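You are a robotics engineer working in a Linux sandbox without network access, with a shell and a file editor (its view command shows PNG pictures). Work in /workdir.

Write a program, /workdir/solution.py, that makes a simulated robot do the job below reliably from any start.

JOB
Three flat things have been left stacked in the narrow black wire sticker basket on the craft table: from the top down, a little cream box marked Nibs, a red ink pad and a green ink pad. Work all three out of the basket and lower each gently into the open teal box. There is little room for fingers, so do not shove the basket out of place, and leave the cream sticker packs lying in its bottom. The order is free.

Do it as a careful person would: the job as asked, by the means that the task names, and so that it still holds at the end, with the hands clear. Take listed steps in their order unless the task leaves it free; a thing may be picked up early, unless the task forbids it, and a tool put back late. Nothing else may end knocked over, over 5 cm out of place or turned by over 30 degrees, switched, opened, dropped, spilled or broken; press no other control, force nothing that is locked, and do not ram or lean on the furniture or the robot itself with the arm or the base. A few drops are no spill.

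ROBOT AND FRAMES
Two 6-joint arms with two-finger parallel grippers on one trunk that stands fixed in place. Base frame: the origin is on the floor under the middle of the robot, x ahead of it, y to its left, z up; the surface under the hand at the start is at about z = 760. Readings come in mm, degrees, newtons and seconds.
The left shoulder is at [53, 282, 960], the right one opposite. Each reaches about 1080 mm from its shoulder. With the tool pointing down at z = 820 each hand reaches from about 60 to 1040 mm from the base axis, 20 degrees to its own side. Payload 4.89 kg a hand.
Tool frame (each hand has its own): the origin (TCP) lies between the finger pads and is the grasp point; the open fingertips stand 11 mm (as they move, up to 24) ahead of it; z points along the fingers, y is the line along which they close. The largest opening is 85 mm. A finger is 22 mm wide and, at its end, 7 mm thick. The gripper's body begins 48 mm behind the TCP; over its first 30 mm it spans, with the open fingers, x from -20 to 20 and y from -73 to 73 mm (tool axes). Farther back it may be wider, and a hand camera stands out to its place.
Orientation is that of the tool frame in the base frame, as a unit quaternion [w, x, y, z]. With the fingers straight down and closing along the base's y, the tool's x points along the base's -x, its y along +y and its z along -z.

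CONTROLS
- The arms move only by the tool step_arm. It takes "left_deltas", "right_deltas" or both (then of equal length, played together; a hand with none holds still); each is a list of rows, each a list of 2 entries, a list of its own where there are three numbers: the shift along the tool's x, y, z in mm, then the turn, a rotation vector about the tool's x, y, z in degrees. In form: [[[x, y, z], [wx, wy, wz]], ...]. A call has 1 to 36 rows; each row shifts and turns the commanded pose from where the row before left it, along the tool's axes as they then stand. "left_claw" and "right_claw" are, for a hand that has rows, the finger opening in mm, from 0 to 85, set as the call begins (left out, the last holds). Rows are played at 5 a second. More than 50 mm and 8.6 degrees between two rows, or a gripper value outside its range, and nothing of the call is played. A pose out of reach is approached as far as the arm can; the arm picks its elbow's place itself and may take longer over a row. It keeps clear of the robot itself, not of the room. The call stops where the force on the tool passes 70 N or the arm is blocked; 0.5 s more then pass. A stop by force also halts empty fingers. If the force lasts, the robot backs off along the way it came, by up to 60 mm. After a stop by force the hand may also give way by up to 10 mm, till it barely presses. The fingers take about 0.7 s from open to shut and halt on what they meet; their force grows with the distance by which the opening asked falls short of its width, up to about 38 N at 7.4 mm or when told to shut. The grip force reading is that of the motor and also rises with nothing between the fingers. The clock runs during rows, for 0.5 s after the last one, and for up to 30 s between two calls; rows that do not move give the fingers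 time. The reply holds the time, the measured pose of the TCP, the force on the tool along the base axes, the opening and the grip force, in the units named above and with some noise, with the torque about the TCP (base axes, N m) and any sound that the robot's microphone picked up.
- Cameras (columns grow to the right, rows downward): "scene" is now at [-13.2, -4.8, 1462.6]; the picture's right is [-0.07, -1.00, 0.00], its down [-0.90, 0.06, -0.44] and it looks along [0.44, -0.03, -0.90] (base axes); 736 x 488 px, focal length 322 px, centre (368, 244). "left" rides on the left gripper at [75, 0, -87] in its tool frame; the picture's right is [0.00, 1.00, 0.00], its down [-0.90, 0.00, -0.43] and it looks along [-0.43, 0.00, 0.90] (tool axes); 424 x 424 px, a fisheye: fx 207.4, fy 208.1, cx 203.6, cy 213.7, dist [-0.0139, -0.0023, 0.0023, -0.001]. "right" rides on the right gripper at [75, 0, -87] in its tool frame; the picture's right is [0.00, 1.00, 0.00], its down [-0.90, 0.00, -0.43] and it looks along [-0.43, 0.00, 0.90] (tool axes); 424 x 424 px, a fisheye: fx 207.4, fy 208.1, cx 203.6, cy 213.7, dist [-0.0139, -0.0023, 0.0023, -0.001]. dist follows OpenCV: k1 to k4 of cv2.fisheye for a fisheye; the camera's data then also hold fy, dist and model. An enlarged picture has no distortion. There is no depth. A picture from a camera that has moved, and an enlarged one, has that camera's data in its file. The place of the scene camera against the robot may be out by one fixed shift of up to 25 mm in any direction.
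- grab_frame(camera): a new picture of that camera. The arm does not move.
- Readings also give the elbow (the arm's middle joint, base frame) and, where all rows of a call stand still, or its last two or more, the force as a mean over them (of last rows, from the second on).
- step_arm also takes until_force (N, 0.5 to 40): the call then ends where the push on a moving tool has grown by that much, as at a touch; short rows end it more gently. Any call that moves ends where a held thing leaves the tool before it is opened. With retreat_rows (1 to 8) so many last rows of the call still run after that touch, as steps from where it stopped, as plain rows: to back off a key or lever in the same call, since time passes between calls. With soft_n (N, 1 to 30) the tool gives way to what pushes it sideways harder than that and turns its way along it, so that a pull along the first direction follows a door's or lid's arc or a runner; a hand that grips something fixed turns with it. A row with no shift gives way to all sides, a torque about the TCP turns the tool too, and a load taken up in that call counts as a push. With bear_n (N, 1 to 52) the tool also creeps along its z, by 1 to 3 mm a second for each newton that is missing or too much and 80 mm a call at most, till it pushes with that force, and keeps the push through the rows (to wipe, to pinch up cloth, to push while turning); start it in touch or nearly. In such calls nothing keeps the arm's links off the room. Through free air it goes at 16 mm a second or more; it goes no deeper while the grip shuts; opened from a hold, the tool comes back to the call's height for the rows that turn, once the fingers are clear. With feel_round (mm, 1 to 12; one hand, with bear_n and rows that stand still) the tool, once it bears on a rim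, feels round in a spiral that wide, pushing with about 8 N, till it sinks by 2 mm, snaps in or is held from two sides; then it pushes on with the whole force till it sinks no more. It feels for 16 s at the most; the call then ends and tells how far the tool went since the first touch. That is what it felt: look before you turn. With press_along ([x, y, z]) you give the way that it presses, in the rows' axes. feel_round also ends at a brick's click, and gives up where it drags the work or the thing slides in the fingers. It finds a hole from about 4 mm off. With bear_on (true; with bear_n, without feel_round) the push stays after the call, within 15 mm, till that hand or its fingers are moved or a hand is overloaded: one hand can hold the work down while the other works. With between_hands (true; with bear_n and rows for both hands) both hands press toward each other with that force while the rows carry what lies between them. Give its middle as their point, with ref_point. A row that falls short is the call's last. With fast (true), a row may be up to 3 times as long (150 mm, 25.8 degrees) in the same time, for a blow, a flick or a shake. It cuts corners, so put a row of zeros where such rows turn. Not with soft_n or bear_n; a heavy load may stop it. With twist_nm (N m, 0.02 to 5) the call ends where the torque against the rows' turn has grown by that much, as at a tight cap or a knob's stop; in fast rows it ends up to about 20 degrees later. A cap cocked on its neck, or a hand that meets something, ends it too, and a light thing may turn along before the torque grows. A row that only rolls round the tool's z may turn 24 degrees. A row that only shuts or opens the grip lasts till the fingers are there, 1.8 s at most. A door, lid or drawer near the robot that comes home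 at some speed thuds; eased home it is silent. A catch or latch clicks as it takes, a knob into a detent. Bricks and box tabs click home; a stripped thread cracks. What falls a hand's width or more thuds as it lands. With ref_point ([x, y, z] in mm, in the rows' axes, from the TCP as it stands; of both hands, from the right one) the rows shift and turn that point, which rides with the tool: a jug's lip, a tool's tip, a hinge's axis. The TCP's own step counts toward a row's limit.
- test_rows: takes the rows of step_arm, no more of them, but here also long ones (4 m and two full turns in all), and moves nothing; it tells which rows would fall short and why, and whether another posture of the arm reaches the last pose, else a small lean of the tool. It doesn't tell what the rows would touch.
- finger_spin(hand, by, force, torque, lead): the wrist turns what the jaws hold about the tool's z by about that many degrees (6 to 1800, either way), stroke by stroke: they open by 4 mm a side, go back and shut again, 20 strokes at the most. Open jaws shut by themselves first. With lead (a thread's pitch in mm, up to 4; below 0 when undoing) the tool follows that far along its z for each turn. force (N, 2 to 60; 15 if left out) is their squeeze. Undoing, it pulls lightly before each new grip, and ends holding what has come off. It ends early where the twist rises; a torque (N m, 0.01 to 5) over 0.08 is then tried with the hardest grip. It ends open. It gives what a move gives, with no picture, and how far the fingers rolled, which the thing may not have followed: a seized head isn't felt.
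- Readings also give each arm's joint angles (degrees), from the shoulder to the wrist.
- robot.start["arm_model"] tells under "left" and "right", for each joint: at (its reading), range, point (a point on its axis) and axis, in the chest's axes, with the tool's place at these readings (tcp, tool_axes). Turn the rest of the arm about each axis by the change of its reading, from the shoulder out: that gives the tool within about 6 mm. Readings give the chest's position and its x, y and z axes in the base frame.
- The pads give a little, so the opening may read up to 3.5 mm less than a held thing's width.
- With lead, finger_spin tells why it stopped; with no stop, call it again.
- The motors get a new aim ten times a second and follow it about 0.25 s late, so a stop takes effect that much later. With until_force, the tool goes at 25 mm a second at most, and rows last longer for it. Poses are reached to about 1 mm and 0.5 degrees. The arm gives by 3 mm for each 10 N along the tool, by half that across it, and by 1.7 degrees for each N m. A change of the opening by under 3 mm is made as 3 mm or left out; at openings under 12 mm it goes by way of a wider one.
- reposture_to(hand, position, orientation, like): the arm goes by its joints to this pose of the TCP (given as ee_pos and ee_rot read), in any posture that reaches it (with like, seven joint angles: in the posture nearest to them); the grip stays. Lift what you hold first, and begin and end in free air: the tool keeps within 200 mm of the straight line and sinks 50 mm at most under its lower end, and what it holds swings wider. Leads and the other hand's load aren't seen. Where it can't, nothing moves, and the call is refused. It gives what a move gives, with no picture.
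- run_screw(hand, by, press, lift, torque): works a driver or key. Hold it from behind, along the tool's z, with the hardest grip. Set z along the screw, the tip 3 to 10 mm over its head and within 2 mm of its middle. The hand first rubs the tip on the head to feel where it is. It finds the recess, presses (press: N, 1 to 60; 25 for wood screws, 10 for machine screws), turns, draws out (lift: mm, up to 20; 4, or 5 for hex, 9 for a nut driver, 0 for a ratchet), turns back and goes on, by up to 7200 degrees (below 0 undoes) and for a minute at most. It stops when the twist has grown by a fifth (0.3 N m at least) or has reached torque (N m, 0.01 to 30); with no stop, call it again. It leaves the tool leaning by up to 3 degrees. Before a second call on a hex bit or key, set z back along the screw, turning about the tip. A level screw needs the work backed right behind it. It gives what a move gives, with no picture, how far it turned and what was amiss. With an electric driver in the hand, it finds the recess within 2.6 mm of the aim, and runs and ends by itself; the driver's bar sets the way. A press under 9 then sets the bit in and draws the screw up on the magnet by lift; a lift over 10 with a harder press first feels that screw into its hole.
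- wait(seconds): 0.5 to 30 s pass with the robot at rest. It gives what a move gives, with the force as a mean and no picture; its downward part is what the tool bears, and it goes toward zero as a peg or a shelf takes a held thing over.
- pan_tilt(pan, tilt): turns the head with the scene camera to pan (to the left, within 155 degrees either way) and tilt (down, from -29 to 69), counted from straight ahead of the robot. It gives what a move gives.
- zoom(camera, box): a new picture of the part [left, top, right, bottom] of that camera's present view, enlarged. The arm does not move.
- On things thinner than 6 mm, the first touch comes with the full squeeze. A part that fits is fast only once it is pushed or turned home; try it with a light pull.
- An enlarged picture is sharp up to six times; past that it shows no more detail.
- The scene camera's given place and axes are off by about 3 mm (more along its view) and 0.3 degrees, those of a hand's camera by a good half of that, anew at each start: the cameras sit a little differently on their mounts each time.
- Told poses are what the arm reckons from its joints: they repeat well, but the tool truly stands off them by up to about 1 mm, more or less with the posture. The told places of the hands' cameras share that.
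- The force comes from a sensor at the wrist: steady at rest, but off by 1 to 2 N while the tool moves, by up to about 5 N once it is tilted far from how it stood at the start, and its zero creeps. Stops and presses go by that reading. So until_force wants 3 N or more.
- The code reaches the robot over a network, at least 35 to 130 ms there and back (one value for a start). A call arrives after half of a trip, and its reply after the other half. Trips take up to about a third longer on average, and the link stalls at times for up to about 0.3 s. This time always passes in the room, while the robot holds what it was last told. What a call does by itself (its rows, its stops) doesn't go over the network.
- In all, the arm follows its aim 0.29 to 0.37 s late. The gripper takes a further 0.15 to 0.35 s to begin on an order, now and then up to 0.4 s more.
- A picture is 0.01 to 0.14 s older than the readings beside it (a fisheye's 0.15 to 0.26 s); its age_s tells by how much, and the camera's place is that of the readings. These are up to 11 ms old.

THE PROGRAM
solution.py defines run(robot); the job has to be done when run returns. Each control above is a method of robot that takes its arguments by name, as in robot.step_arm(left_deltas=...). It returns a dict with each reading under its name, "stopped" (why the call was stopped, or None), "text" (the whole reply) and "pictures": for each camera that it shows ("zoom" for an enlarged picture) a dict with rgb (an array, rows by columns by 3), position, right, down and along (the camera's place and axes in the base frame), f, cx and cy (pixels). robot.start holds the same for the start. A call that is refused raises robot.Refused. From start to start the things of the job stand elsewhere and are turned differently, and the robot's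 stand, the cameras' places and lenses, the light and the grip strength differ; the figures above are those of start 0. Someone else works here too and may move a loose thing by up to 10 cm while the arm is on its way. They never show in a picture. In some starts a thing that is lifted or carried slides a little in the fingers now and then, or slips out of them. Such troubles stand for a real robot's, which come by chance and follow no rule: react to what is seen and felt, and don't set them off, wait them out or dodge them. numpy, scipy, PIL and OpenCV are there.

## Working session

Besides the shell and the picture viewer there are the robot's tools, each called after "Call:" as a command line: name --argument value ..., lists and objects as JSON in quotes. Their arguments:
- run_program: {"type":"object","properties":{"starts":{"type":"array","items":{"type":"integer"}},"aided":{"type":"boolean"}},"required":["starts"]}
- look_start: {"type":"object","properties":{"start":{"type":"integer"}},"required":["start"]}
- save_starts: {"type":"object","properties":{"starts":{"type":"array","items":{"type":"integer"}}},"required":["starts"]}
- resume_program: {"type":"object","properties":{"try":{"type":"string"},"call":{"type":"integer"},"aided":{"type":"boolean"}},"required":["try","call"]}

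Start 0 reads:
time_s: 0.0
left_ee_pos: [541.4, 261.0, 1099.7]
left_ee_rot: [0.0, 0.0, 1.0, 0.0]
left_wrist_force: [0.0, 0.0, 0.0]
left_ft_torque: [0.0, 0.0, 0.0]
left_opening: 85.3
left_grip_force: 0.1
left_joint angles: [2.9, -0.1, 0.0, 96.4, 96.4, 90.0, 3.0]
left_elbow: [59.0, 413.2, 1384.9]
right_ee_pos: [642.5, -258.1, 1105.5]
right_ee_rot: [0.0, 0.0, 1.0, 0.0]
right_wrist_force: [0.0, 0.0, 0.0]
right_ft_torque: [0.0, 0.0, 0.0]
right_opening: 85.3
right_grip_force: 0.0
right_joint angles: [2.7, 13.4, 0.0, 80.4, 93.7, 90.0, 2.7]
right_elbow: [158.1, -408.2, 1373.0]
chest position: [-0.0, -0.0, 960.1]
chest axes: [[1.0, 0.0, 0.0], [0.0, 1.0, 0.0], [0.0, 0.0, 1.0]]
head pan, tilt: [-3.8, 63.9]
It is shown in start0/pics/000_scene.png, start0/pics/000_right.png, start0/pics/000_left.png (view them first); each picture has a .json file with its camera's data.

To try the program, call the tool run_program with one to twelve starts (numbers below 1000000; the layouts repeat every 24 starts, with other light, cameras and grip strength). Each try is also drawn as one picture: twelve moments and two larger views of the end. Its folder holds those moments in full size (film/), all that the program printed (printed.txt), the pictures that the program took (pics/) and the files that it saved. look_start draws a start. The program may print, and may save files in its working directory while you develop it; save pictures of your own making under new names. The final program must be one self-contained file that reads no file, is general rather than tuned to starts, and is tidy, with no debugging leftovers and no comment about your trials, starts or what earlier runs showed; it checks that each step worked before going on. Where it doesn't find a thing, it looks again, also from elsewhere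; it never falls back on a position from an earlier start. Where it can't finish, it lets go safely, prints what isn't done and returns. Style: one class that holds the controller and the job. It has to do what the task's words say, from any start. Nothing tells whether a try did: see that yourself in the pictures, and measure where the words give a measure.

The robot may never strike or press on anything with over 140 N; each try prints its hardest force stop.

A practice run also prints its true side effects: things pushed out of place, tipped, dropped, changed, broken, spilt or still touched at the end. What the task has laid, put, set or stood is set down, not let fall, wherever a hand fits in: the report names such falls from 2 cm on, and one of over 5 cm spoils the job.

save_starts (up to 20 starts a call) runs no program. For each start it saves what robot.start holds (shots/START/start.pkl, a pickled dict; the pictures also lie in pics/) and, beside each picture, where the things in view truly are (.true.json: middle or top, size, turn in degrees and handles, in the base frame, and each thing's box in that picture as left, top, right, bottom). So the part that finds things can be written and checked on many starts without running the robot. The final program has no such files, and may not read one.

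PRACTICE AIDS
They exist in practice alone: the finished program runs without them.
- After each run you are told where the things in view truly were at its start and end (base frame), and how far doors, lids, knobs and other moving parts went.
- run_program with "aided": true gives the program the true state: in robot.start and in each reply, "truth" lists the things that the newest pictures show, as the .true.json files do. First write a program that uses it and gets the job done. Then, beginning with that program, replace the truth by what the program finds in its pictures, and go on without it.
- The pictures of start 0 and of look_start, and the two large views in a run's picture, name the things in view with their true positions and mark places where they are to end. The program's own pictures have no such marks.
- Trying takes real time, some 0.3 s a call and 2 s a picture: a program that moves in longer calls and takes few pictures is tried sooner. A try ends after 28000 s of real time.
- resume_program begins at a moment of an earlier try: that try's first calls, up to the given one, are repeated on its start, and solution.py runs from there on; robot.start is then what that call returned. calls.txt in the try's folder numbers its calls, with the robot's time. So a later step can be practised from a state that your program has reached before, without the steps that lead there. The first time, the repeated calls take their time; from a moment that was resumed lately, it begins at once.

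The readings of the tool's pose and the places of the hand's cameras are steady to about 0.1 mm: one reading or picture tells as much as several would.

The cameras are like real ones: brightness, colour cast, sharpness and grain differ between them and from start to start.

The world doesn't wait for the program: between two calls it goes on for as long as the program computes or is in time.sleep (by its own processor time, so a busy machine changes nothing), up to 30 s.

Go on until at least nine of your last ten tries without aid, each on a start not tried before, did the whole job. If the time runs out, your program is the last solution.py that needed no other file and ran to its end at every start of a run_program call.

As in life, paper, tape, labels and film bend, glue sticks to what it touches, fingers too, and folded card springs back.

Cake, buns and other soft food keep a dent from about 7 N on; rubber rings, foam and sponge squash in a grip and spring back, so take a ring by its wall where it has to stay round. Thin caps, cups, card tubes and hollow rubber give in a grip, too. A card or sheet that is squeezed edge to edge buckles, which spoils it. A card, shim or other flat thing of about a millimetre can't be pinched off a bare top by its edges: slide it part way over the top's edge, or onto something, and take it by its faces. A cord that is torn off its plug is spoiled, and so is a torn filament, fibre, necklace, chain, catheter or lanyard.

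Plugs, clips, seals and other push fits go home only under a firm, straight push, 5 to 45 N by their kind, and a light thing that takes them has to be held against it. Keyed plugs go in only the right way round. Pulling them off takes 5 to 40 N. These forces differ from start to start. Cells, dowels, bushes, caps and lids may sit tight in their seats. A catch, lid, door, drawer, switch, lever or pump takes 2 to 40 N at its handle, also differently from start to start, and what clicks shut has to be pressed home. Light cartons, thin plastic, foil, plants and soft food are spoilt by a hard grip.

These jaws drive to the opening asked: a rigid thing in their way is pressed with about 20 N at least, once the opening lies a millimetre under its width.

```bash
cd /workdir; ls -laR . | head -50; cat start0/pics/*.json; nproc; python3 -V
```

```text
.:
total 16
drwxr-xr-x  4 agent agent 4096 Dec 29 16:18 .
drwxr-xr-x 22 root  root  4096 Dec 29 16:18 ..
drwxr-xr-x  2 agent agent 4096 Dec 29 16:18 pics
drwxr-xr-x  3 agent agent 4096 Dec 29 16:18 start0

./pics:
total 8
drwxr-xr-x 2 agent agent 4096 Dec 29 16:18 .
drwxr-xr-x 4 agent agent 4096 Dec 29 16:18 ..

./start0:
total 12
drwxr-xr-x 3 agent agent 4096 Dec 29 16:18 .
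drwxr-xr-x 4 agent agent 4096 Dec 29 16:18 ..
drwxr-xr-x 2 agent agent 4096 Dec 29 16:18 pics

./start0/pics:
total 1008
drwxr-xr-x 2 agent agent   4096 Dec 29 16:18 .
drwxr-xr-x 3 agent agent   4096 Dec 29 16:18 ..
-rw-r--r-- 1 agent agent    270 Jan  1  1970 000_left.json
-rw-r--r-- 1 agent agent 236916 Jan  1  1970 000_left.png
-rw-r--r-- 1 agent agent    269 Jan  1  1970 000_right.json
-rw-r--r-- 1 agent agent 248981 Jan  1  1970 000_right.png
-rw-r--r-- 1 agent agent    196 Jan  1  1970 000_scene.json
-rw-r--r-- 1 agent agent 520765 Jan  1  1970 000_scene.png
{"position": [465.6, 260.1, 1187.5], "right": [-0.0011, 1.0, 0.0001], "down": [0.9025, 0.0009, 0.4306], "along": [0.4306, 0.0006, -0.9025], "f": 207.4, "cx": 203.6, "cy": 213.7, "fy": 208.1, "dist": [-0.0139, -0.0023, 0.0023, -0.001], "model": "fisheye", "age_s": 0.198}{"position": [567.1, -258.2, 1193.0], "right": [-0.0008, 1.0, 0.0011], "down": [0.903, 0.0002, 0.4296], "along": [0.4296, 0.0013, -0.903], "f": 207.4, "cx": 203.6, "cy": 213.7, "fy": 208.1, "dist": [-0.0139, -0.0023, 0.0023, -0.001], "model": "fisheye", "age_s": 0.207}{"position": [-13.2, -4.8, 1462.6], "right": [-0.0664, -0.9978, 0.0], "down": [-0.8964, 0.0596, -0.4392], "along": [0.4383, -0.0291, -0.8984], "f": 322.5, "cx": 368.0, "cy": 244.0, "age_s": 0.049}2
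Python 3.13.15
```

View /workdir/start0/pics/000_scene.png

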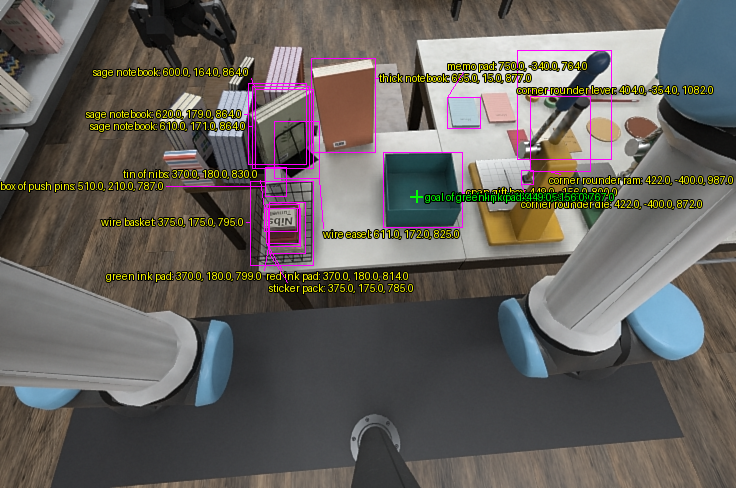

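View /workdir/start0/pics/000_right.png

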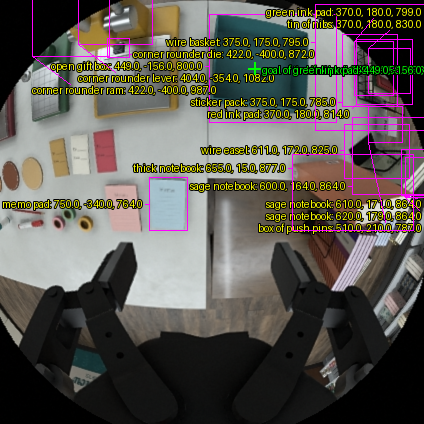

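View /workdir/start0/pics/000_left.png

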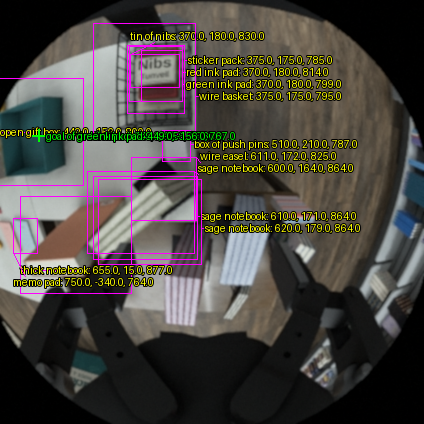

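Call:
save_starts --starts '[0,1,2,3,4,5,6,7,8,9,10,11]'

```text
shots/0: start.pkl, pics/000_scene.true.json, pics/000_right.true.json, pics/000_left.true.json
shots/1: start.pkl, pics/000_scene.true.json, pics/000_right.true.json, pics/000_left.true.json
shots/2: start.pkl, pics/000_scene.true.json, pics/000_right.true.json, pics/000_left.true.json
shots/3: start.pkl, pics/000_scene.true.json, pics/000_right.true.json, pics/000_left.true.json
shots/4: start.pkl, pics/000_scene.true.json, pics/000_right.true.json, pics/000_left.true.json
shots/5: start.pkl, pics/000_scene.true.json, pics/000_right.true.json, pics/000_left.true.json
shots/6: start.pkl, pics/000_scene.true.json, pics/000_right.true.json, pics/000_left.true.json
shots/7: start.pkl, pics/000_scene.true.json, pics/000_right.true.json, pics/000_left.true.json
shots/8: start.pkl, pics/000_scene.true.json, pics/000_right.true.json, pics/000_left.true.json
shots/9: start.pkl, pics/000_scene.true.json, pics/000_right.true.json, pics/000_left.true.json
shots/10: start.pkl, pics/000_scene.true.json, pics/000_right.true.json, pics/000_left.true.json
shots/11: start.pkl, pics/000_scene.true.json, pics/000_right.true.json, pics/000_left.true.json
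```

```bash
cd /workdir; ls shots/0 shots/0/pics; cat shots/0/pics/000_scene.true.json; echo; python3 -c "
import pickle
d=pickle.load(open('shots/0/start.pkl','rb'))
for k,v in d.items():
    if k=='pictures':
        for c,p in v.items():
            print(c,{a:(b if a!='rgb' else b.shape) for a,b in p.items()})
    else: print(k,':',v)
"; pip list 2>/dev/null
```

```text
shots/0:
pics
start.pkl

shots/0/pics:
000_left.json
000_left.png
000_left.true.json
000_right.json
000_right.png
000_right.true.json
000_scene.json
000_scene.png
000_scene.true.json
{"time_s": 0.0, "things": [{"name": "tin of nibs", "centre": [370.0, 180.0, 830.0], "size": [70.0, 50.0, 16.0], "yaw": 90.0, "tilt": 0, "foot_top_z": [822.0, 838.0], "box": [264, 208, 297, 231]}, {"name": "open gift box", "centre": [449.0, -156.0, 800.0], "size": [170.0, 170.0, 80.0], "yaw": 177.0, "tilt": 0, "foot_top_z": [760.0, 840.0], "box": [383, 152, 462, 227]}, {"name": "red ink pad", "centre": [370.0, 180.0, 814.0], "size": [100.0, 72.0, 15.0], "yaw": -180.0, "tilt": 0, "foot_top_z": [807.0, 822.0], "box": [266, 204, 299, 243]}, {"name": "green ink pad", "centre": [370.0, 180.0, 799.0], "size": [100.0, 72.0, 15.0], "yaw": -180.0, "tilt": 0, "foot_top_z": [792.0, 807.0], "box": [268, 208, 300, 246]}, {"name": "corner rounder lever", "centre": [404.0, -354.0, 1082.0], "handles": [[398.0, -354.0, 1125.0]], "moves": "turns", "axis": [0.0, 1.0, 0.0], "pivot": [422.0, -400.0, 957.0], "now": -0.0, "shut_open": [0.0, 82.0], "box": [517, 50, 611, 159]}, {"name": "sage notebook", "centre": [610.0, 171.0, 864.0], "size": [150.0, 12.0, 205.0], "yaw": 128.0, "tilt": 14, "foot_top_z": [763.0, 965.0], "box": [252, 86, 309, 168]}, {"name": "sage notebook", "centre": [620.0, 179.0, 864.0], "size": [150.0, 12.0, 205.0], "yaw": 128.0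, "tilt": 14, "foot_top_z": [763.0, 965.0], "box": [248, 83, 306, 164]}, {"name": "sage notebook", "centre": [600.0, 164.0, 864.0], "size": [150.0, 12.0, 205.0], "yaw": 128.0, "tilt": 14, "foot_top_z": [763.0, 965.0], "box": [255, 89, 313, 168]}, {"name": "corner rounder ram", "centre": [422.0, -400.0, 987.0], "moves": "slides", "axis": [0.0, 0.0, -1.0], "now": -0.0, "shut_open": [0.0, 70.0], "box": [530, 96, 590, 171]}, {"name": "box of push pins", "centre": [510.0, 210.0, 787.0], "size": [40.0, 50.0, 55.0], "yaw": 95.0, "tilt": 0, "foot_top_z": [760.0, 815.0], "box": [265, 167, 286, 196]}, {"name": "wire easel", "centre": [611.0, 172.0, 825.0], "size": [98.0, 108.0, 131.0], "yaw": 128.0, "tilt": 0, "foot_top_z": [760.0, 891.0], "box": [274, 121, 319, 178]}, {"name": "thick notebook", "centre": [655.0, 15.0, 877.0], "size": [140.0, 35.0, 235.0], "yaw": 100.0, "tilt": 0, "foot_top_z": [760.0, 995.0], "box": [311, 58, 375, 152]}, {"name": "corner rounder die", "centre": [422.0, -400.0, 872.0], "moves": "slides", "axis": [0.0, 0.0, 1.0], "now": -0.0, "shut_open": [0.0, 34.0], "box": [521, 170, 533, 184]}, {"name": "wire basket", "centre": [375.0, 175.0, 795.0], "size": [134.0, 194.0, 70.0], "yaw": 90.0, "tilt": 0, "foot_top_z": [760.0, 830.0], "box": [250, 181, 313, 265]}, {"name": "sticker pack", "centre": [375.0, 175.0, 785.0], "size": [80.0, 130.0, 14.0], "yaw": 90.0, "tilt": 0, "foot_top_z": [778.0, 792.0], "box": [269, 202, 305, 253]}, {"name": "memo pad", "centre": [750.0, -340.0, 764.0], "size": [80.0, 120.0, 9.0], "yaw": 86.0, "tilt": 0, "foot_top_z": [760.0, 769.0], "box": [447, 97, 480, 128]}]}
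stopped : None
text : time_s: 0.0
left_ee_pos: [541.4, 261.0, 1099.7]
left_ee_rot: [0.0, 0.0, 1.0, 0.0]
left_wrist_force: [0.0, 0.0, 0.0]
left_ft_torque: [0.0, 0.0, 0.0]
left_opening: 85.3
left_grip_force: 0.1
left_joint angles: [2.9, -0.1, 0.0, 96.4, 96.4, 90.0, 3.0]
left_elbow: [59.0, 413.2, 1384.9]
right_ee_pos: [642.5, -258.1, 1105.5]
right_ee_rot: [0.0, 0.0, 1.0, 0.0]
right_wrist_force: [0.0, 0.0, 0.0]
right_ft_torque: [0.0, 0.0, 0.0]
right_opening: 85.3
right_grip_force: 0.0
right_joint angles: [2.7, 13.4, 0.0, 80.4, 93.7, 90.0, 2.7]
right_elbow: [158.1, -408.2, 1373.0]
chest position: [-0.0, -0.0, 960.1]
chest axes: [[1.0, 0.0, 0.0], [0.0, 1.0, 0.0], [0.0, 0.0, 1.0]]
head pan, tilt: [-3.8, 63.9]
time_s : 0.0
left_ee_pos : [541.4, 261.0, 1099.7]
left_ee_rot : [0.0, 0.0, 1.0, 0.0]
left_wrist_force : [0.0, 0.0, 0.0]
left_ft_torque : [0.0, 0.0, 0.0]
left_opening : 85.3
left_grip_force : 0.1
left_joint angles : [2.9, -0.1, 0.0, 96.4, 96.4, 90.0, 3.0]
left_elbow : [59.0, 413.2, 1384.9]
right_ee_pos : [642.5, -258.1, 1105.5]
right_ee_rot : [0.0, 0.0, 1.0, 0.0]
right_wrist_force : [0.0, 0.0, 0.0]
right_ft_torque : [0.0, 0.0, 0.0]
right_opening : 85.3
right_grip_force : 0.0
right_joint angles : [2.7, 13.4, 0.0, 80.4, 93.7, 90.0, 2.7]
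right_elbow : [158.1, -408.2, 1373.0]
chest position : [-0.0, -0.0, 960.1]
chest axes : [[1.0, 0.0, 0.0], [0.0, 1.0, 0.0], [0.0, 0.0, 1.0]]
head pan, tilt : [-3.8, 63.9]
scene {'position': array([ -13.2,   -4.8, 1462.6]), 'right': array([-0.0664, -0.9978,  0.    ]), 'down': array([-0.8964,  0.0596, -0.4392]), 'along': array([ 0.4383, -0.0291, -0.8984]), 'f': 322.5, 'cx': 368.0, 'cy': 244.0, 'age_s': 0.049, 'rgb': (488, 736, 3)}
right {'position': array([ 567.1, -258.2, 1193. ]), 'right': array([-8.0e-04,  1.0e+00,  1.1e-03]), 'down': array([9.030e-01, 2.000e-04, 4.296e-01]), 'along': array([ 0.4296,  0.0013, -0.903 ]), 'f': 207.4, 'cx': 203.6, 'cy': 213.7, 'fy': 208.1, 'dist': array([-0.0139, -0.0023,  0.0023, -0.001 ]), 'model': 'fisheye', 'age_s': 0.207, 'rgb': (424, 424, 3)}
left {'position': array([ 465.6,  260.1, 1187.5]), 'right': array([-1.1e-03,  1.0e+00,  1.0e-04]), 'down': array([9.025e-01, 9.000e-04, 4.306e-01]), 'along': array([ 4.306e-01,  6.000e-04, -9.025e-01]), 'f': 207.4, 'cx': 203.6, 'cy': 213.7, 'fy': 208.1, 'dist': array([-0.0139, -0.0023,  0.0023, -0.001 ]), 'model': 'fisheye', 'age_s': 0.198, 'rgb': (424, 424, 3)}
arm_model : {'left': {'at': [2.94, -0.13, 0.0, 96.44, 96.35, 89.98, 2.98], 'range': [[-170.0, 170.0], [-95.0, 112.0], [0.0, 0.0], [2.0, 164.0], [-66.0, 273.0], [-170.0, 170.0], [-175.0, 175.0]], 'point': [[60.0, 420.0, 0.0], [52.9, 282.2, 0.0], [52.9, 282.2, 0.0], [58.7, 413.1, 425.0], [447.8, 393.1, 381.9], [441.3, 266.3, 381.9], [541.2, 261.1, 281.9]], 'axis': [[0.0, 0.0, -1.0], [0.0513, 0.9987, 0.0], [0.0, 0.0, 0.0], [0.0513, 0.9987, 0.0], [-0.0513, -0.9987, 0.0], [0.9987, -0.0513, 0.0006], [-0.0006, 0.0004, 1.0]], 'slides': [False, False, False, False, False, False, False], 'tcp': [541.3, 261.0, 139.9], 'tool_axes': [[-1.0, -0.0008, -0.0006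], [-0.0008, 1.0, -0.0004], [0.0006, -0.0004, -1.0]]}, 'right': {'at': [2.73, 13.4, 0.0, 80.38, 93.74, 89.97, 2.72], 'range': [[-170.0, 170.0], [-95.0, 112.0], [0.0, 0.0], [2.0, 164.0], [-66.0, 273.0], [-170.0, 170.0], [-175.0, 175.0]], 'point': [[60.0, -420.0, 0.0], [53.4, -282.2, 0.0], [53.4, -282.2, 0.0], [158.0, -408.3, 413.4], [548.7, -389.7, 387.6], [542.7, -262.9, 387.6], [642.5, -258.0, 287.5]], 'axis': [[0.0, 0.0, 1.0], [-0.0476, 0.9989, 0.0], [0.0, 0.0, 0.0], [-0.0476, 0.9989, 0.0], [0.0476, -0.9989, 0.0], [-0.9989, -0.0476, 0.0008], [-0.0008, 0.0005, -1.0]], 'slides': [False, False, False, False, False, False, False], 'tcp': [642.4, -258.0, 145.5], 'tool_axes': [[-1.0, -0.0002, 0.0008], [-0.0002, 1.0, 0.0005], [-0.0008, 0.0005, -1.0]]}}
```

```bash
cd /workdir; python3 -c "
import json,pickle
for s in range(12):
    d=pickle.load(open(f'shots/{s}/start.pkl','rb'))
    print('---',s,d['left_ee_pos'],d['right_ee_pos'],d['head pan, tilt'],d['scene']['position'],d['scene']['f'],d['chest position'], d['left_ee_rot'])
    T={}
    for c in ['scene','left','right']:
        for t in json.load(open(f'shots/{s}/pics/000_{c}.true.json'))['things']:
            T[t['name']]=t
    for n in ['tin of nibs','red ink pad','green ink pad','wire basket','sticker pack','open gift box','box of push pins','thick notebook','sage notebook','corner rounder lever']:
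        t=T.get(n)
        if t: print('  ',n,t['centre'],t.get('size'),t.get('yaw'),t.get('tilt'),t.get('foot_top_z'))
    print('  ',[n for n in T])
"
python3 -c "
from PIL import Image
W=Image.new('RGB',(736*3,488*4))
for s in range(12):
    W.paste(Image.open(f'/workdir/shots/{s}/pics/000_scene.png'),(736*(s%3),488*(s//3)))
W.save('/workdir/m.png')
"; python3 -c "import cv2,scipy,numpy;print(cv2.__version__,scipy.__version__,numpy.__version__)"
```

```text
4.12.0 1.16.1 2.3.5Traceback (most recent call last):
  File "<string>", line 5, in <module>
    print('---',s,d['left_ee_pos'],d['right_ee_pos'],d['head pan, tilt'],d['scene']['position'],d['scene']['f'],d['chest position'], d['left_ee_rot'])
                                                                         ~^^^^^^^^^
KeyError: 'scene'
```

View /workdir/m.png

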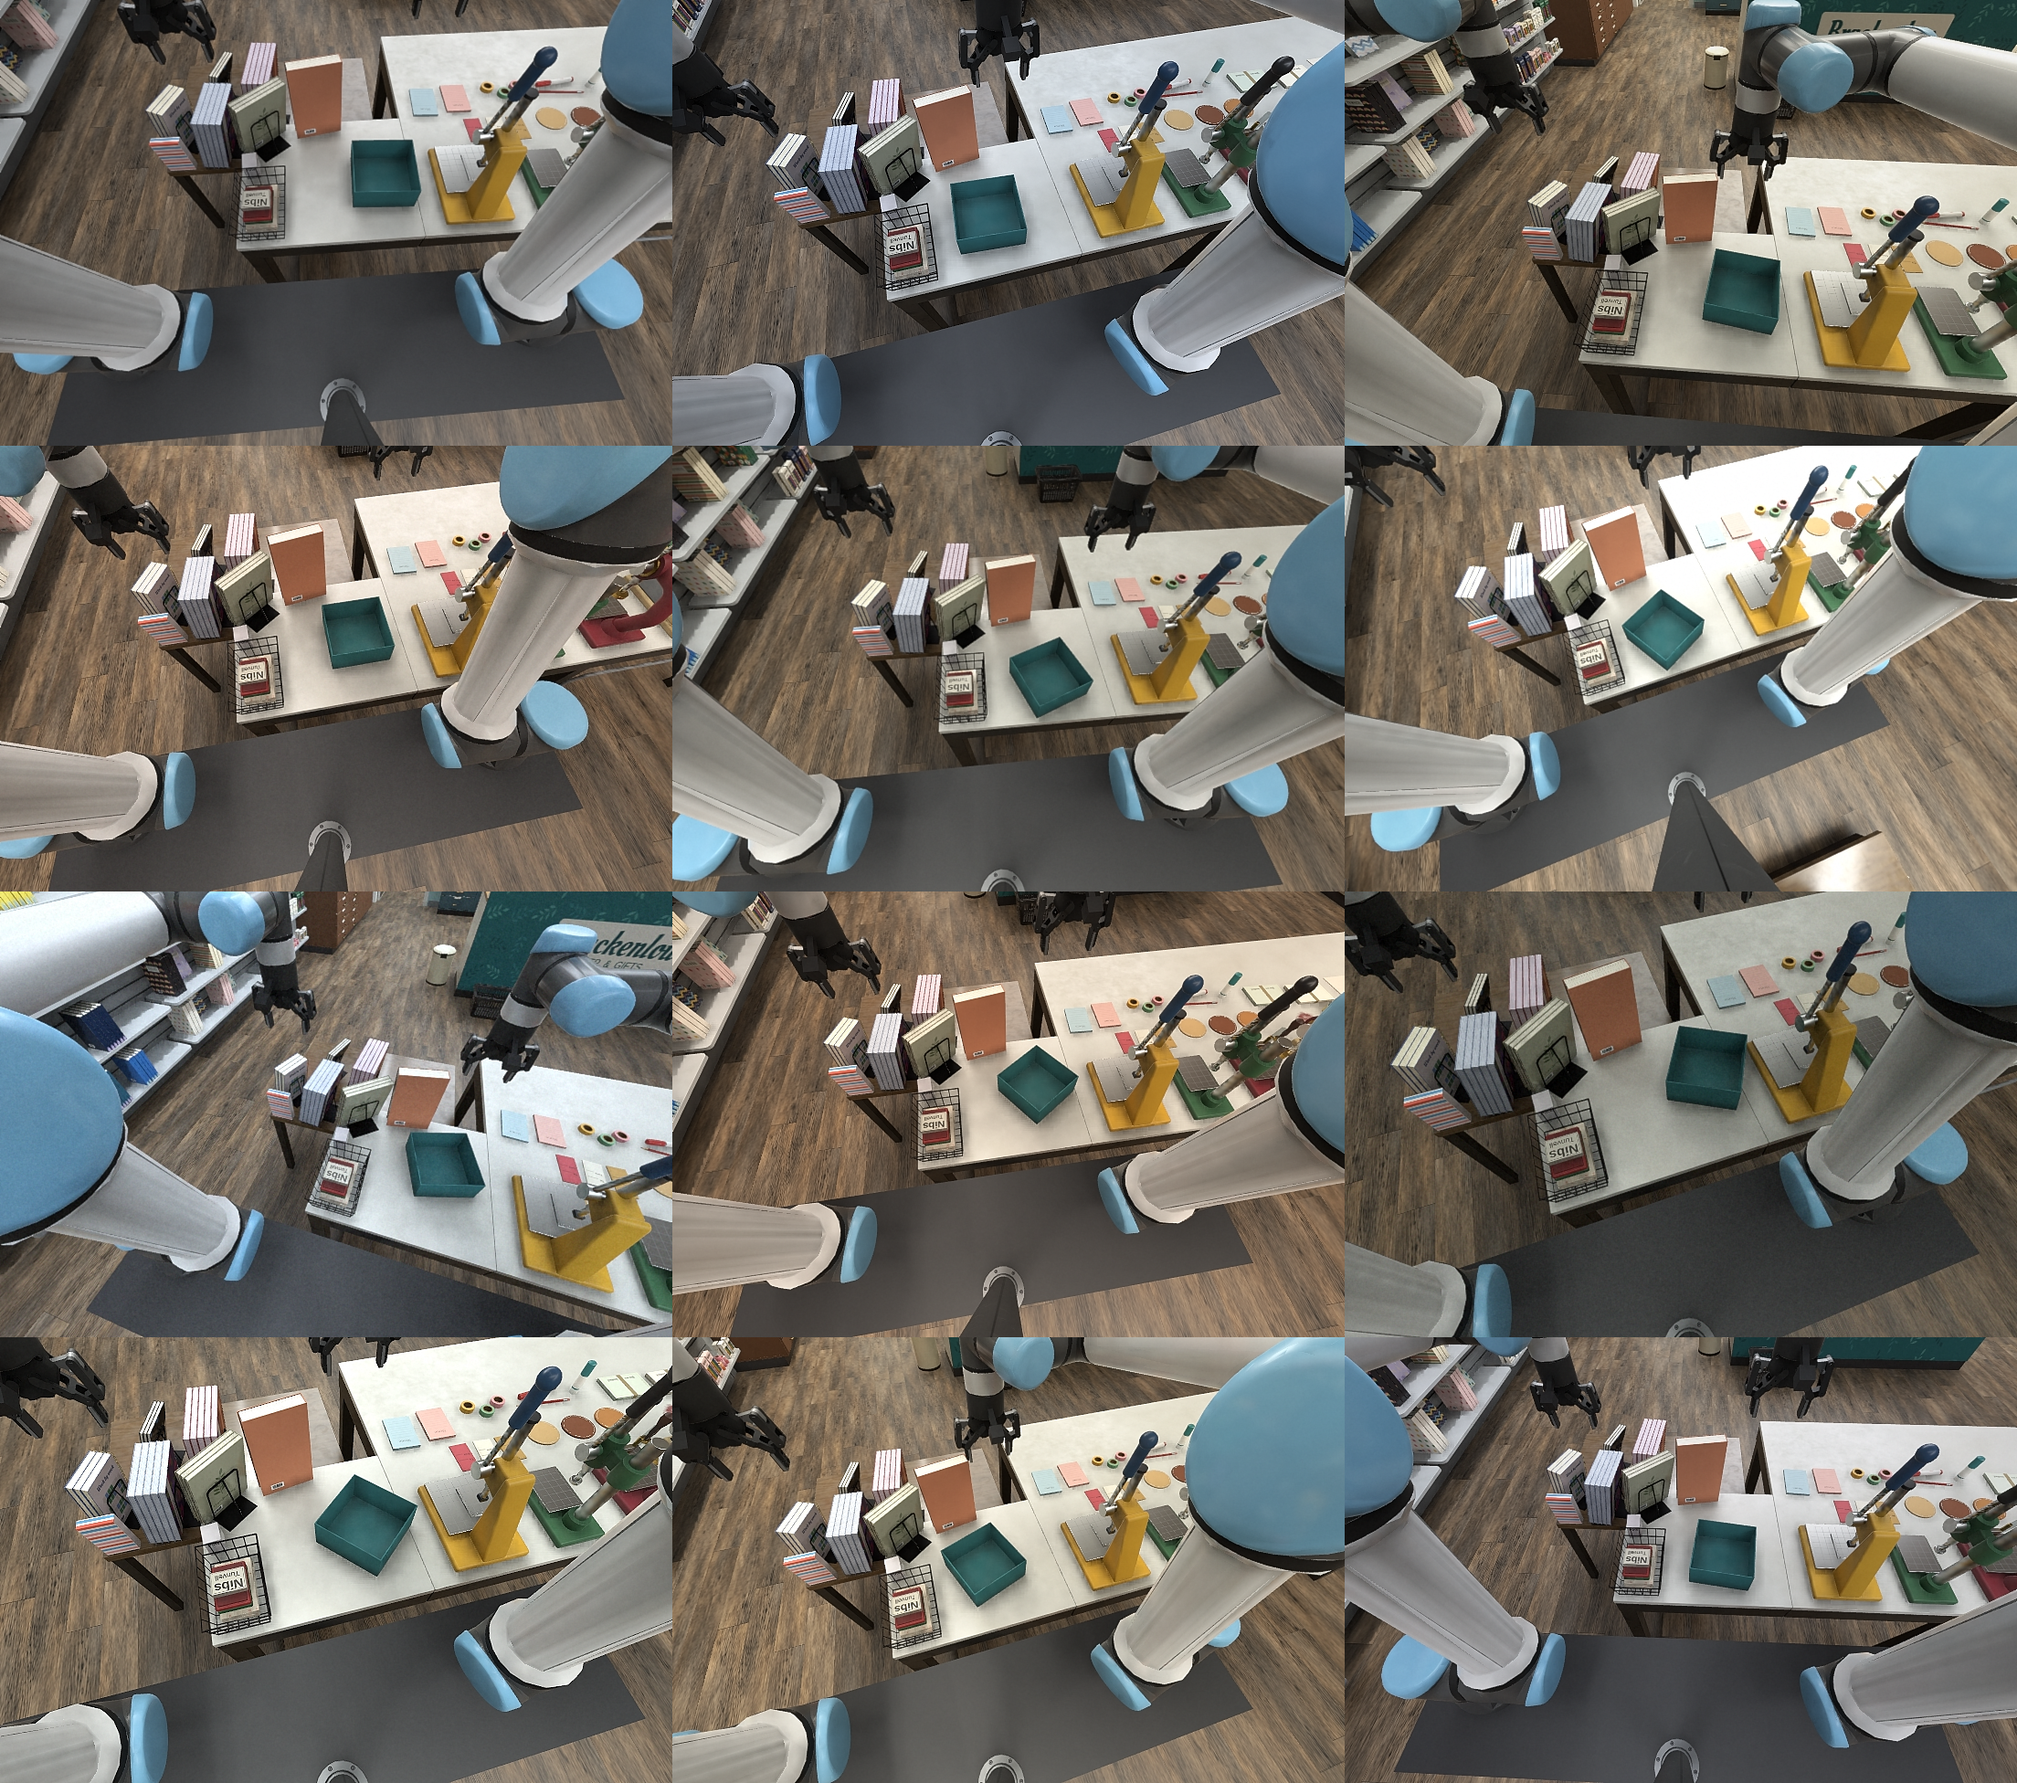

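```bash
cd /workdir; python3 -c "
import json,pickle
for s in range(12):
    d=pickle.load(open(f'shots/{s}/start.pkl','rb'))
    P=d['pictures']
    print('---',s,d['left_ee_pos'],d['right_ee_pos'],d['head pan, tilt'],P['scene']['position'],P['scene']['f'],d['chest position'], d['left_ee_rot'], P['left']['f'],P['left']['cx'],P['left']['rgb'].shape, P['scene']['rgb'].shape)
    T={}
    for c in ['scene','left','right']:
        for t in json.load(open(f'shots/{s}/pics/000_{c}.true.json'))['things']:
            T[t['name']]=t
    for n in ['tin of nibs','red ink pad','green ink pad','wire basket','sticker pack','open gift box','box of push pins','thick notebook','sage notebook','corner rounder lever']:
        t=T.get(n)
        if t: print('  ',n,t['centre'],t.get('size'),t.get('yaw'),t.get('tilt'),t.get('foot_top_z'))
print(list(d.keys()))
"
```

```text
--- 0 [541.4, 261.0, 1099.7] [642.5, -258.1, 1105.5] [-3.8, 63.9] [ -13.2   -4.8 1462.6] 322.5 [-0.0, -0.0, 960.1] [0.0, 0.0, 1.0, 0.0] 207.4 203.6 (424, 424, 3) (488, 736, 3)
   tin of nibs [370.0, 180.0, 830.0] [70.0, 50.0, 16.0] 90.0 0 [822.0, 838.0]
   red ink pad [370.0, 180.0, 814.0] [100.0, 72.0, 15.0] -180.0 0 [807.0, 822.0]
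   green ink pad [370.0, 180.0, 799.0] [100.0, 72.0, 15.0] -180.0 0 [792.0, 807.0]
   wire basket [375.0, 175.0, 795.0] [134.0, 194.0, 70.0] 90.0 0 [760.0, 830.0]
   sticker pack [375.0, 175.0, 785.0] [80.0, 130.0, 14.0] 90.0 0 [778.0, 792.0]
   open gift box [449.0, -156.0, 800.0] [170.0, 170.0, 80.0] 177.0 0 [760.0, 840.0]
   box of push pins [510.0, 210.0, 787.0] [40.0, 50.0, 55.0] 95.0 0 [760.0, 815.0]
   thick notebook [655.0, 15.0, 877.0] [140.0, 35.0, 235.0] 100.0 0 [760.0, 995.0]
   sage notebook [600.0, 164.0, 864.0] [150.0, 12.0, 205.0] 128.0 14 [763.0, 965.0]
   corner rounder lever [404.0, -354.0, 1082.0] None None None None
--- 1 [529.1, 327.9, 1074.0] [538.9, -153.9, 1102.6] [-14.2, 60.2] [  -9.6  -19.3 1467.6] 332.4 [0.1, 0.0, 959.9] [0.0, 0.0, 1.0, 0.0] 207.4 203.6 (424, 424, 3) (488, 736, 3)
   tin of nibs [370.0, 130.0, 830.0] [70.0, 50.0, 16.0] 90.0 0 [822.0, 838.0]
   red ink pad [370.0, 130.0, 814.0] [100.0, 72.0, 15.0] -180.0 0 [807.0, 822.0]
   green ink pad [370.0, 130.0, 799.0] [100.0, 72.0, 15.0] -180.0 0 [792.0, 807.0]
   wire basket [375.0, 125.0, 795.0] [134.0, 194.0, 70.0] 90.0 0 [760.0, 830.0]
   sticker pack [375.0, 125.0, 771.0] [80.0, 130.0, 14.0] 88.0 0 [764.0, 778.0]
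   open gift box [422.0, -86.0, 800.0] [170.0, 170.0, 80.0] -94.0 0 [760.0, 840.0]
   box of push pins [510.0, 160.0, 787.0] [40.0, 50.0, 55.0] 95.0 0 [760.0, 815.0]
   thick notebook [655.0, -35.0, 877.0] [140.0, 35.0, 235.0] 100.0 0 [760.0, 995.0]
   sage notebook [600.0, 114.0, 864.0] [150.0, 12.0, 205.0] 128.0 14 [763.0, 965.0]
   corner rounder lever [404.0, -404.0, 1082.0] None None None None
--- 2 [589.5, 374.4, 1155.9] [551.5, -100.7, 1093.2] [4.3, 46.3] [  11.2    7.2 1489.2] 344.7 [0.1, 0.1, 960.1] [-0.001, 0.0, 1.0, 0.0] 207.4 203.6 (424, 424, 3) (488, 736, 3)
   tin of nibs [370.0, 180.0, 830.0] [70.0, 50.0, 16.0] 90.0 0 [822.0, 838.0]
   red ink pad [370.0, 180.0, 814.0] [100.0, 72.0, 15.0] -180.0 0 [807.0, 822.0]
   green ink pad [370.0, 180.0, 799.0] [100.0, 72.0, 15.0] -180.0 0 [792.0, 807.0]
   wire basket [375.0, 175.0, 795.0] [134.0, 194.0, 70.0] 90.0 0 [760.0, 830.0]
   sticker pack [375.0, 175.0, 785.0] [80.0, 130.0, 14.0] 90.0 0 [778.0, 792.0]
   open gift box [459.0, -132.0, 800.0] [170.0, 170.0, 80.0] 170.0 0 [760.0, 840.0]
   box of push pins [510.0, 210.0, 787.0] [40.0, 50.0, 55.0] 95.0 0 [760.0, 815.0]
   thick notebook [655.0, 15.0, 877.0] [140.0, 35.0, 235.0] 100.0 0 [760.0, 995.0]
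   sage notebook [610.0, 171.0, 864.0] [150.0, 12.0, 205.0] 128.0 14 [763.0, 965.0]
   corner rounder lever [404.0, -354.0, 1082.0] None None None None
--- 3 [536.9, 288.6, 1053.0] [677.8, -302.4, 1071.0] [-10.3, 64.4] [ -14.8  -13.  1462.2] 300.0 [0.1, -0.1, 960.0] [0.0, 0.0, 1.0, 0.001] 207.4 203.6 (424, 424, 3) (488, 736, 3)
   tin of nibs [320.0, 130.0, 830.0] [70.0, 50.0, 16.0] 90.0 0 [822.0, 838.0]
   red ink pad [320.0, 130.0, 814.0] [100.0, 72.0, 15.0] -180.0 0 [807.0, 822.0]
   green ink pad [320.0, 130.0, 799.0] [100.0, 72.0, 15.0] -180.0 0 [792.0, 807.0]
   wire basket [325.0, 125.0, 795.0] [134.0, 194.0, 70.0] 90.0 0 [760.0, 830.0]
   sticker pack [325.0, 125.0, 785.0] [80.0, 130.0, 14.0] 90.0 0 [778.0, 792.0]
   open gift box [412.0, -163.0, 800.0] [170.0, 170.0, 80.0] 90.0 0 [760.0, 840.0]
   box of push pins [460.0, 160.0, 787.0] [40.0, 50.0, 55.0] 95.0 0 [760.0, 815.0]
   thick notebook [605.0, -35.0, 877.0] [140.0, 35.0, 235.0] 100.0 0 [760.0, 995.0]
   sage notebook [550.0, 114.0, 864.0] [150.0, 12.0, 205.0] 128.0 14 [763.0, 965.0]
   corner rounder lever [354.0, -404.0, 1082.0] None None None None
--- 4 [634.2, 247.0, 1112.1] [590.4, -323.7, 1072.7] [-5.5, 57.8] [  -4.    -7.9 1470.9] 298.0 [-0.1, -0.1, 959.9] [0.0, -0.001, 1.0, 0.0] 207.4 203.6 (424, 424, 3) (488, 736, 3)
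   tin of nibs [370.0, 80.0, 830.0] [70.0, 50.0, 16.0] 90.0 0 [822.0, 838.0]
   red ink pad [370.0, 80.0, 814.0] [100.0, 72.0, 15.0] -180.0 0 [807.0, 822.0]
   green ink pad [370.0, 80.0, 799.0] [100.0, 72.0, 15.0] -180.0 0 [792.0, 807.0]
   open gift box [393.0, -173.0, 800.0] [170.0, 170.0, 80.0] -68.0 0 [760.0, 840.0]
   box of push pins [510.0, 110.0, 787.0] [40.0, 50.0, 55.0] 95.0 0 [760.0, 815.0]
   thick notebook [655.0, -85.0, 877.0] [140.0, 35.0, 235.0] 100.0 0 [760.0, 995.0]
   sage notebook [600.0, 64.0, 864.0] [150.0, 12.0, 205.0] 128.0 14 [763.0, 965.0]
   corner rounder lever [404.0, -454.0, 1082.0] None None None None
--- 5 [577.9, 297.7, 1150.5] [531.9, -175.3, 1105.3] [-20.1, 68.8] [ -24.9  -22.2 1456.9] 275.1 [0.0, -0.2, 960.1] [0.001, 0.0, 1.0, 0.0] 207.4 203.6 (424, 424, 3) (488, 736, 3)
   tin of nibs [320.0, 130.0, 830.0] [70.0, 50.0, 16.0] 90.0 0 [822.0, 838.0]
   red ink pad [320.0, 130.0, 814.0] [100.0, 72.0, 15.0] -180.0 0 [807.0, 822.0]
   green ink pad [320.0, 130.0, 799.0] [100.0, 72.0, 15.0] -180.0 0 [792.0, 807.0]
   open gift box [350.0, -90.0, 800.0] [170.0, 170.0, 80.0] 30.0 0 [760.0, 840.0]
   box of push pins [460.0, 160.0, 787.0] [40.0, 50.0, 55.0] 95.0 0 [760.0, 815.0]
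   thick notebook [605.0, -35.0, 877.0] [140.0, 35.0, 235.0] 100.0 0 [760.0, 995.0]
   sage notebook [550.0, 114.0, 864.0] [150.0, 12.0, 205.0] 128.0 14 [763.0, 965.0]
   corner rounder lever [354.0, -404.0, 1082.0] None None None None
--- 6 [521.1, 318.8, 1126.3] [571.9, -172.1, 1053.5] [16.8, 51.0] [   1.9   26.6 1481.4] 285.1 [-0.1, -0.0, 960.0] [0.0, 0.0, 1.0, -0.001] 207.4 203.6 (424, 424, 3) (488, 736, 3)
   tin of nibs [320.0, 130.0, 830.0] [70.0, 50.0, 16.0] 90.0 0 [822.0, 838.0]
   red ink pad [320.0, 130.0, 814.0] [100.0, 72.0, 15.0] -180.0 0 [807.0, 822.0]
   green ink pad [320.0, 130.0, 799.0] [100.0, 72.0, 15.0] -180.0 0 [792.0, 807.0]
   wire basket [325.0, 125.0, 795.0] [134.0, 194.0, 70.0] 90.0 0 [760.0, 830.0]
   open gift box [452.0, -147.0, 800.0] [170.0, 170.0, 80.0] 16.0 0 [760.0, 840.0]
   box of push pins [460.0, 160.0, 787.0] [40.0, 50.0, 55.0] 95.0 0 [760.0, 815.0]
   thick notebook [605.0, -35.0, 877.0] [140.0, 35.0, 235.0] 100.0 0 [760.0, 995.0]
   sage notebook [550.0, 114.0, 864.0] [150.0, 12.0, 205.0] 128.0 14 [763.0, 965.0]
   corner rounder lever [354.0, -404.0, 1082.0] None None None None
--- 7 [512.5, 227.4, 1104.7] [513.2, -225.8, 1154.2] [-8.3, 62.0] [ -10.7  -11.  1465.2] 291.6 [-0.1, 0.1, 960.0] [-0.001, 0.0, 1.0, 0.0] 207.4 203.6 (424, 424, 3) (488, 736, 3)
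   tin of nibs [320.0, 130.0, 830.0] [70.0, 50.0, 16.0] 90.0 0 [822.0, 838.0]
   red ink pad [320.0, 130.0, 814.0] [100.0, 72.0, 15.0] -180.0 0 [807.0, 822.0]
   green ink pad [320.0, 130.0, 799.0] [100.0, 72.0, 15.0] -180.0 0 [792.0, 807.0]
   wire basket [325.0, 125.0, 795.0] [134.0, 194.0, 70.0] 90.0 0 [760.0, 830.0]
   sticker pack [325.0, 125.0, 771.0] [80.0, 130.0, 14.0] 88.0 0 [764.0, 778.0]
   open gift box [422.0, -175.0, 800.0] [170.0, 170.0, 80.0] -145.0 0 [760.0, 840.0]
   box of push pins [460.0, 160.0, 787.0] [40.0, 50.0, 55.0] 95.0 0 [760.0, 815.0]
   thick notebook [605.0, -35.0, 877.0] [140.0, 35.0, 235.0] 100.0 0 [760.0, 995.0]
   sage notebook [550.0, 114.0, 864.0] [150.0, 12.0, 205.0] 128.0 14 [763.0, 965.0]
   corner rounder lever [354.0, -404.0, 1082.0] None None None None
--- 8 [601.2, 260.9, 1061.7] [588.7, -297.9, 1103.4] [-18.5, 61.2] [ -12.6  -24.5 1466.3] 379.1 [0.0, 0.1, 960.0] [0.0, 0.0, 1.0, 0.0] 207.4 203.6 (424, 424, 3) (488, 736, 3)
   tin of nibs [320.0, 130.0, 830.0] [70.0, 50.0, 16.0] 90.0 0 [822.0, 838.0]
   red ink pad [320.0, 130.0, 814.0] [100.0, 72.0, 15.0] -180.0 0 [807.0, 822.0]
   green ink pad [320.0, 130.0, 799.0] [100.0, 72.0, 15.0] -180.0 0 [792.0, 807.0]
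   open gift box [437.0, -229.0, 800.0] [170.0, 170.0, 80.0] -119.0 0 [760.0, 840.0]
   box of push pins [460.0, 160.0, 787.0] [40.0, 50.0, 55.0] 95.0 0 [760.0, 815.0]
   thick notebook [605.0, -35.0, 877.0] [140.0, 35.0, 235.0] 100.0 0 [760.0, 995.0]
   sage notebook [550.0, 114.0, 864.0] [150.0, 12.0, 205.0] 128.0 14 [763.0, 965.0]
   corner rounder lever [354.0, -404.0, 1082.0] None None None None
--- 9 [492.2, 269.9, 1112.8] [530.2, -181.8, 1109.3] [-14.5, 62.6] [ -13.3  -18.8 1464.4] 372.9 [0.1, -0.0, 959.9] [0.0, 0.0, 1.0, 0.0] 207.4 203.6 (424, 424, 3) (488, 736, 3)
   tin of nibs [320.0, 130.0, 830.0] [70.0, 50.0, 16.0] 90.0 0 [822.0, 838.0]
   red ink pad [320.0, 130.0, 814.0] [100.0, 72.0, 15.0] -180.0 0 [807.0, 822.0]
   green ink pad [320.0, 130.0, 799.0] [100.0, 72.0, 15.0] -180.0 0 [792.0, 807.0]
   wire basket [325.0, 125.0, 795.0] [134.0, 194.0, 70.0] 90.0 0 [760.0, 830.0]
   sticker pack [325.0, 125.0, 771.0] [80.0, 130.0, 14.0] 88.0 0 [764.0, 778.0]
   open gift box [403.0, -189.0, 800.0] [170.0, 170.0, 80.0] -138.0 0 [760.0, 840.0]
   box of push pins [460.0, 160.0, 787.0] [40.0, 50.0, 55.0] 95.0 0 [760.0, 815.0]
   thick notebook [605.0, -35.0, 877.0] [140.0, 35.0, 235.0] 100.0 0 [760.0, 995.0]
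   sage notebook [550.0, 114.0, 864.0] [150.0, 12.0, 205.0] 128.0 14 [763.0, 965.0]
   corner rounder lever [354.0, -404.0, 1082.0] None None None None
--- 10 [485.8, 279.4, 1151.4] [540.0, -150.7, 1052.5] [-16.3, 57.6] [  -6.7  -23.2 1471.3] 307.8 [-0.1, -0.1, 960.0] [0.0, 0.0, 1.0, 0.0] 207.4 203.6 (424, 424, 3) (488, 736, 3)
   tin of nibs [320.0, 130.0, 830.0] [70.0, 50.0, 16.0] 90.0 0 [822.0, 838.0]
   red ink pad [320.0, 130.0, 814.0] [100.0, 72.0, 15.0] -180.0 0 [807.0, 822.0]
   green ink pad [320.0, 130.0, 799.0] [100.0, 72.0, 15.0] -180.0 0 [792.0, 807.0]
   wire basket [325.0, 125.0, 795.0] [134.0, 194.0, 70.0] 90.0 0 [760.0, 830.0]
   open gift box [402.0, -86.0, 800.0] [170.0, 170.0, 80.0] 21.0 0 [760.0, 840.0]
   box of push pins [460.0, 160.0, 787.0] [40.0, 50.0, 55.0] 95.0 0 [760.0, 815.0]
   thick notebook [605.0, -35.0, 877.0] [140.0, 35.0, 235.0] 100.0 0 [760.0, 995.0]
   sage notebook [570.0, 129.0, 864.0] [150.0, 12.0, 205.0] 128.0 14 [763.0, 965.0]
   corner rounder lever [354.0, -404.0, 1082.0] None None None None
--- 11 [615.1, 282.8, 1060.2] [531.4, -177.9, 1153.0] [2.5, 59.0] [  -5.3    3.6 1469.4] 302.4 [0.1, -0.0, 959.9] [0.0, 0.0, 1.0, 0.0] 207.4 203.6 (424, 424, 3) (488, 736, 3)
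   tin of nibs [370.0, 130.0, 830.0] [70.0, 50.0, 16.0] 90.0 0 [822.0, 838.0]
   red ink pad [370.0, 130.0, 814.0] [100.0, 72.0, 15.0] -180.0 0 [807.0, 822.0]
   green ink pad [370.0, 130.0, 799.0] [100.0, 72.0, 15.0] -180.0 0 [792.0, 807.0]
   wire basket [375.0, 125.0, 795.0] [134.0, 194.0, 70.0] 90.0 0 [760.0, 830.0]
   sticker pack [375.0, 125.0, 771.0] [80.0, 130.0, 14.0] 88.0 0 [764.0, 778.0]
   open gift box [410.0, -109.0, 800.0] [170.0, 170.0, 80.0] -98.0 0 [760.0, 840.0]
   box of push pins [510.0, 160.0, 787.0] [40.0, 50.0, 55.0] 95.0 0 [760.0, 815.0]
   thick notebook [655.0, -35.0, 877.0] [140.0, 35.0, 235.0] 100.0 0 [760.0, 995.0]
   sage notebook [600.0, 114.0, 864.0] [150.0, 12.0, 205.0] 128.0 14 [763.0, 965.0]
   corner rounder lever [404.0, -404.0, 1082.0] None None None None
['stopped', 'text', 'time_s', 'left_ee_pos', 'left_ee_rot', 'left_wrist_force', 'left_ft_torque', 'left_opening', 'left_grip_force', 'left_joint angles', 'left_elbow', 'right_ee_pos', 'right_ee_rot', 'right_wrist_force', 'right_ft_torque', 'right_opening', 'right_grip_force', 'right_joint angles', 'right_elbow', 'chest position', 'chest axes', 'head pan, tilt', 'pictures', 'arm_model']
```

```bash
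cd /workdir; cat > solution.py <<'EOF'
import numpy as np, pickle
from scipy.spatial.transform import Rotation as Rot

def down(yaw):
    return Rot.from_euler('z', yaw, degrees=True).as_matrix() @ np.diag([-1.,1,-1])

class Job:
    def __init__(s, robot):
        s.r = robot; s.last = robot.start; s.T = {}; s.note(robot.start); s.log=[]
    def note(s, rep):
        s.last = rep
        tr = rep.get('truth')
        if tr:
            if isinstance(tr, dict): tr = tr.get('things', tr)
            for t in tr: s.T[t['name']] = t
        return rep
    def pose(s, h='left'):
        q = s.last[h+'_ee_rot']
        return np.array(s.last[h+'_ee_pos'], float), Rot.from_quat([q[1],q[2],q[3],q[0]]).as_matrix()
    def go(s, p, R, h='left', step=35, claw=None, **kw):
        p0, R0 = s.pose(h); p = np.array(p, float)
        rv = Rot.from_matrix(R0.T @ R).as_rotvec()
        n = int(max(1, np.ceil(np.linalg.norm(p-p0)/step), np.ceil(np.degrees(np.linalg.norm(rv))/7)))
        rows=[]; Rc=R0
        for i in range(n):
            rows.append([(Rc.T@(p-p0)/n).tolist(), np.degrees(rv/n).tolist()])
            Rc = Rc @ Rot.from_rotvec(rv/n).as_matrix()
        a = {h+'_deltas': rows}
        if claw is not None: a[h+'_claw']=claw
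        rep = s.note(s.r.step_arm(**a, **kw))
        print('go', h, np.round(p,1), '->', rep[h+'_ee_pos'], 'F', rep[h+'_wrist_force'], 'o', rep[h+'_opening'], rep[h+'_grip_force'], rep['stopped'], 't', rep['time_s'], list(rep.get('pictures',{})))
        return rep
    def claw(s, w):
        rep = s.note(s.r.step_arm(left_deltas=[[[0,0,0],[0,0,0]]]*3, left_claw=w))
        print('claw', w, rep['left_ee_pos'], 'F', rep['left_wrist_force'], rep['left_ft_torque'], 'o', rep['left_opening'], rep['left_grip_force'], rep['stopped'])
    def pic(s, cam='left', box=None):
        rep = s.r.grab_frame(camera=cam) if box is None else s.r.zoom(camera=cam, box=box)
        s.note(rep)
        for k,p in rep['pictures'].items():
            print('pic', k, {a:(b if a!='rgb' else b.shape) for a,b in p.items()})
    def run(s):
        print(type(s.r.start.get('truth')), [k for k in s.T])
        p,R = s.pose('right')
        s.go([p[0],p[1],1250], R, 'right'); s.go([650,-450,1250], R, 'right')
        print(s.last['text'])
        c = np.array(s.T['tin of nibs']['centre'])
        s.go([c[0]+20,c[1],1050], down(0)); s.pic(); s.pic('scene')
        for i,(name,w) in enumerate([('tin of nibs',70),('red ink pad',72),('green ink pad',72)]):
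            t = s.T[name]; c=np.array(t['centre'])
            s.go([c[0]+40,c[1],930], down(0), claw=85); s.pic(); s.pic('left',[100,20,310,230])
            s.go([c[0],c[1],880], down(0), claw=82); s.pic()
            z = t['foot_top_z'][0]+4+16
            s.go([c[0],c[1],z], down(0), until_force=6, step=10); s.pic(); s.pic('scene')
            s.claw(0)
            s.go([c[0],c[1],890], down(0), step=15); s.pic()
            b = s.T['open gift box']; bc=np.array(b['centre']); yaw=(b['yaw']+45)%90-45
            s.go([bc[0],bc[1],890], down(yaw), step=25); s.pic()
            s.go([bc[0],bc[1],770], down(yaw), step=10, until_force=4)
            print(s.last['text'])
            s.pic(); s.pic('scene')
            s.claw(80)
            s.go([bc[0],bc[1],930], down(yaw), step=20); s.pic()
            print({k:s.T[k] for k in [name,'open gift box']})
def run(robot):
    Job(robot).run()
EOF
```

```text
(no output)
```

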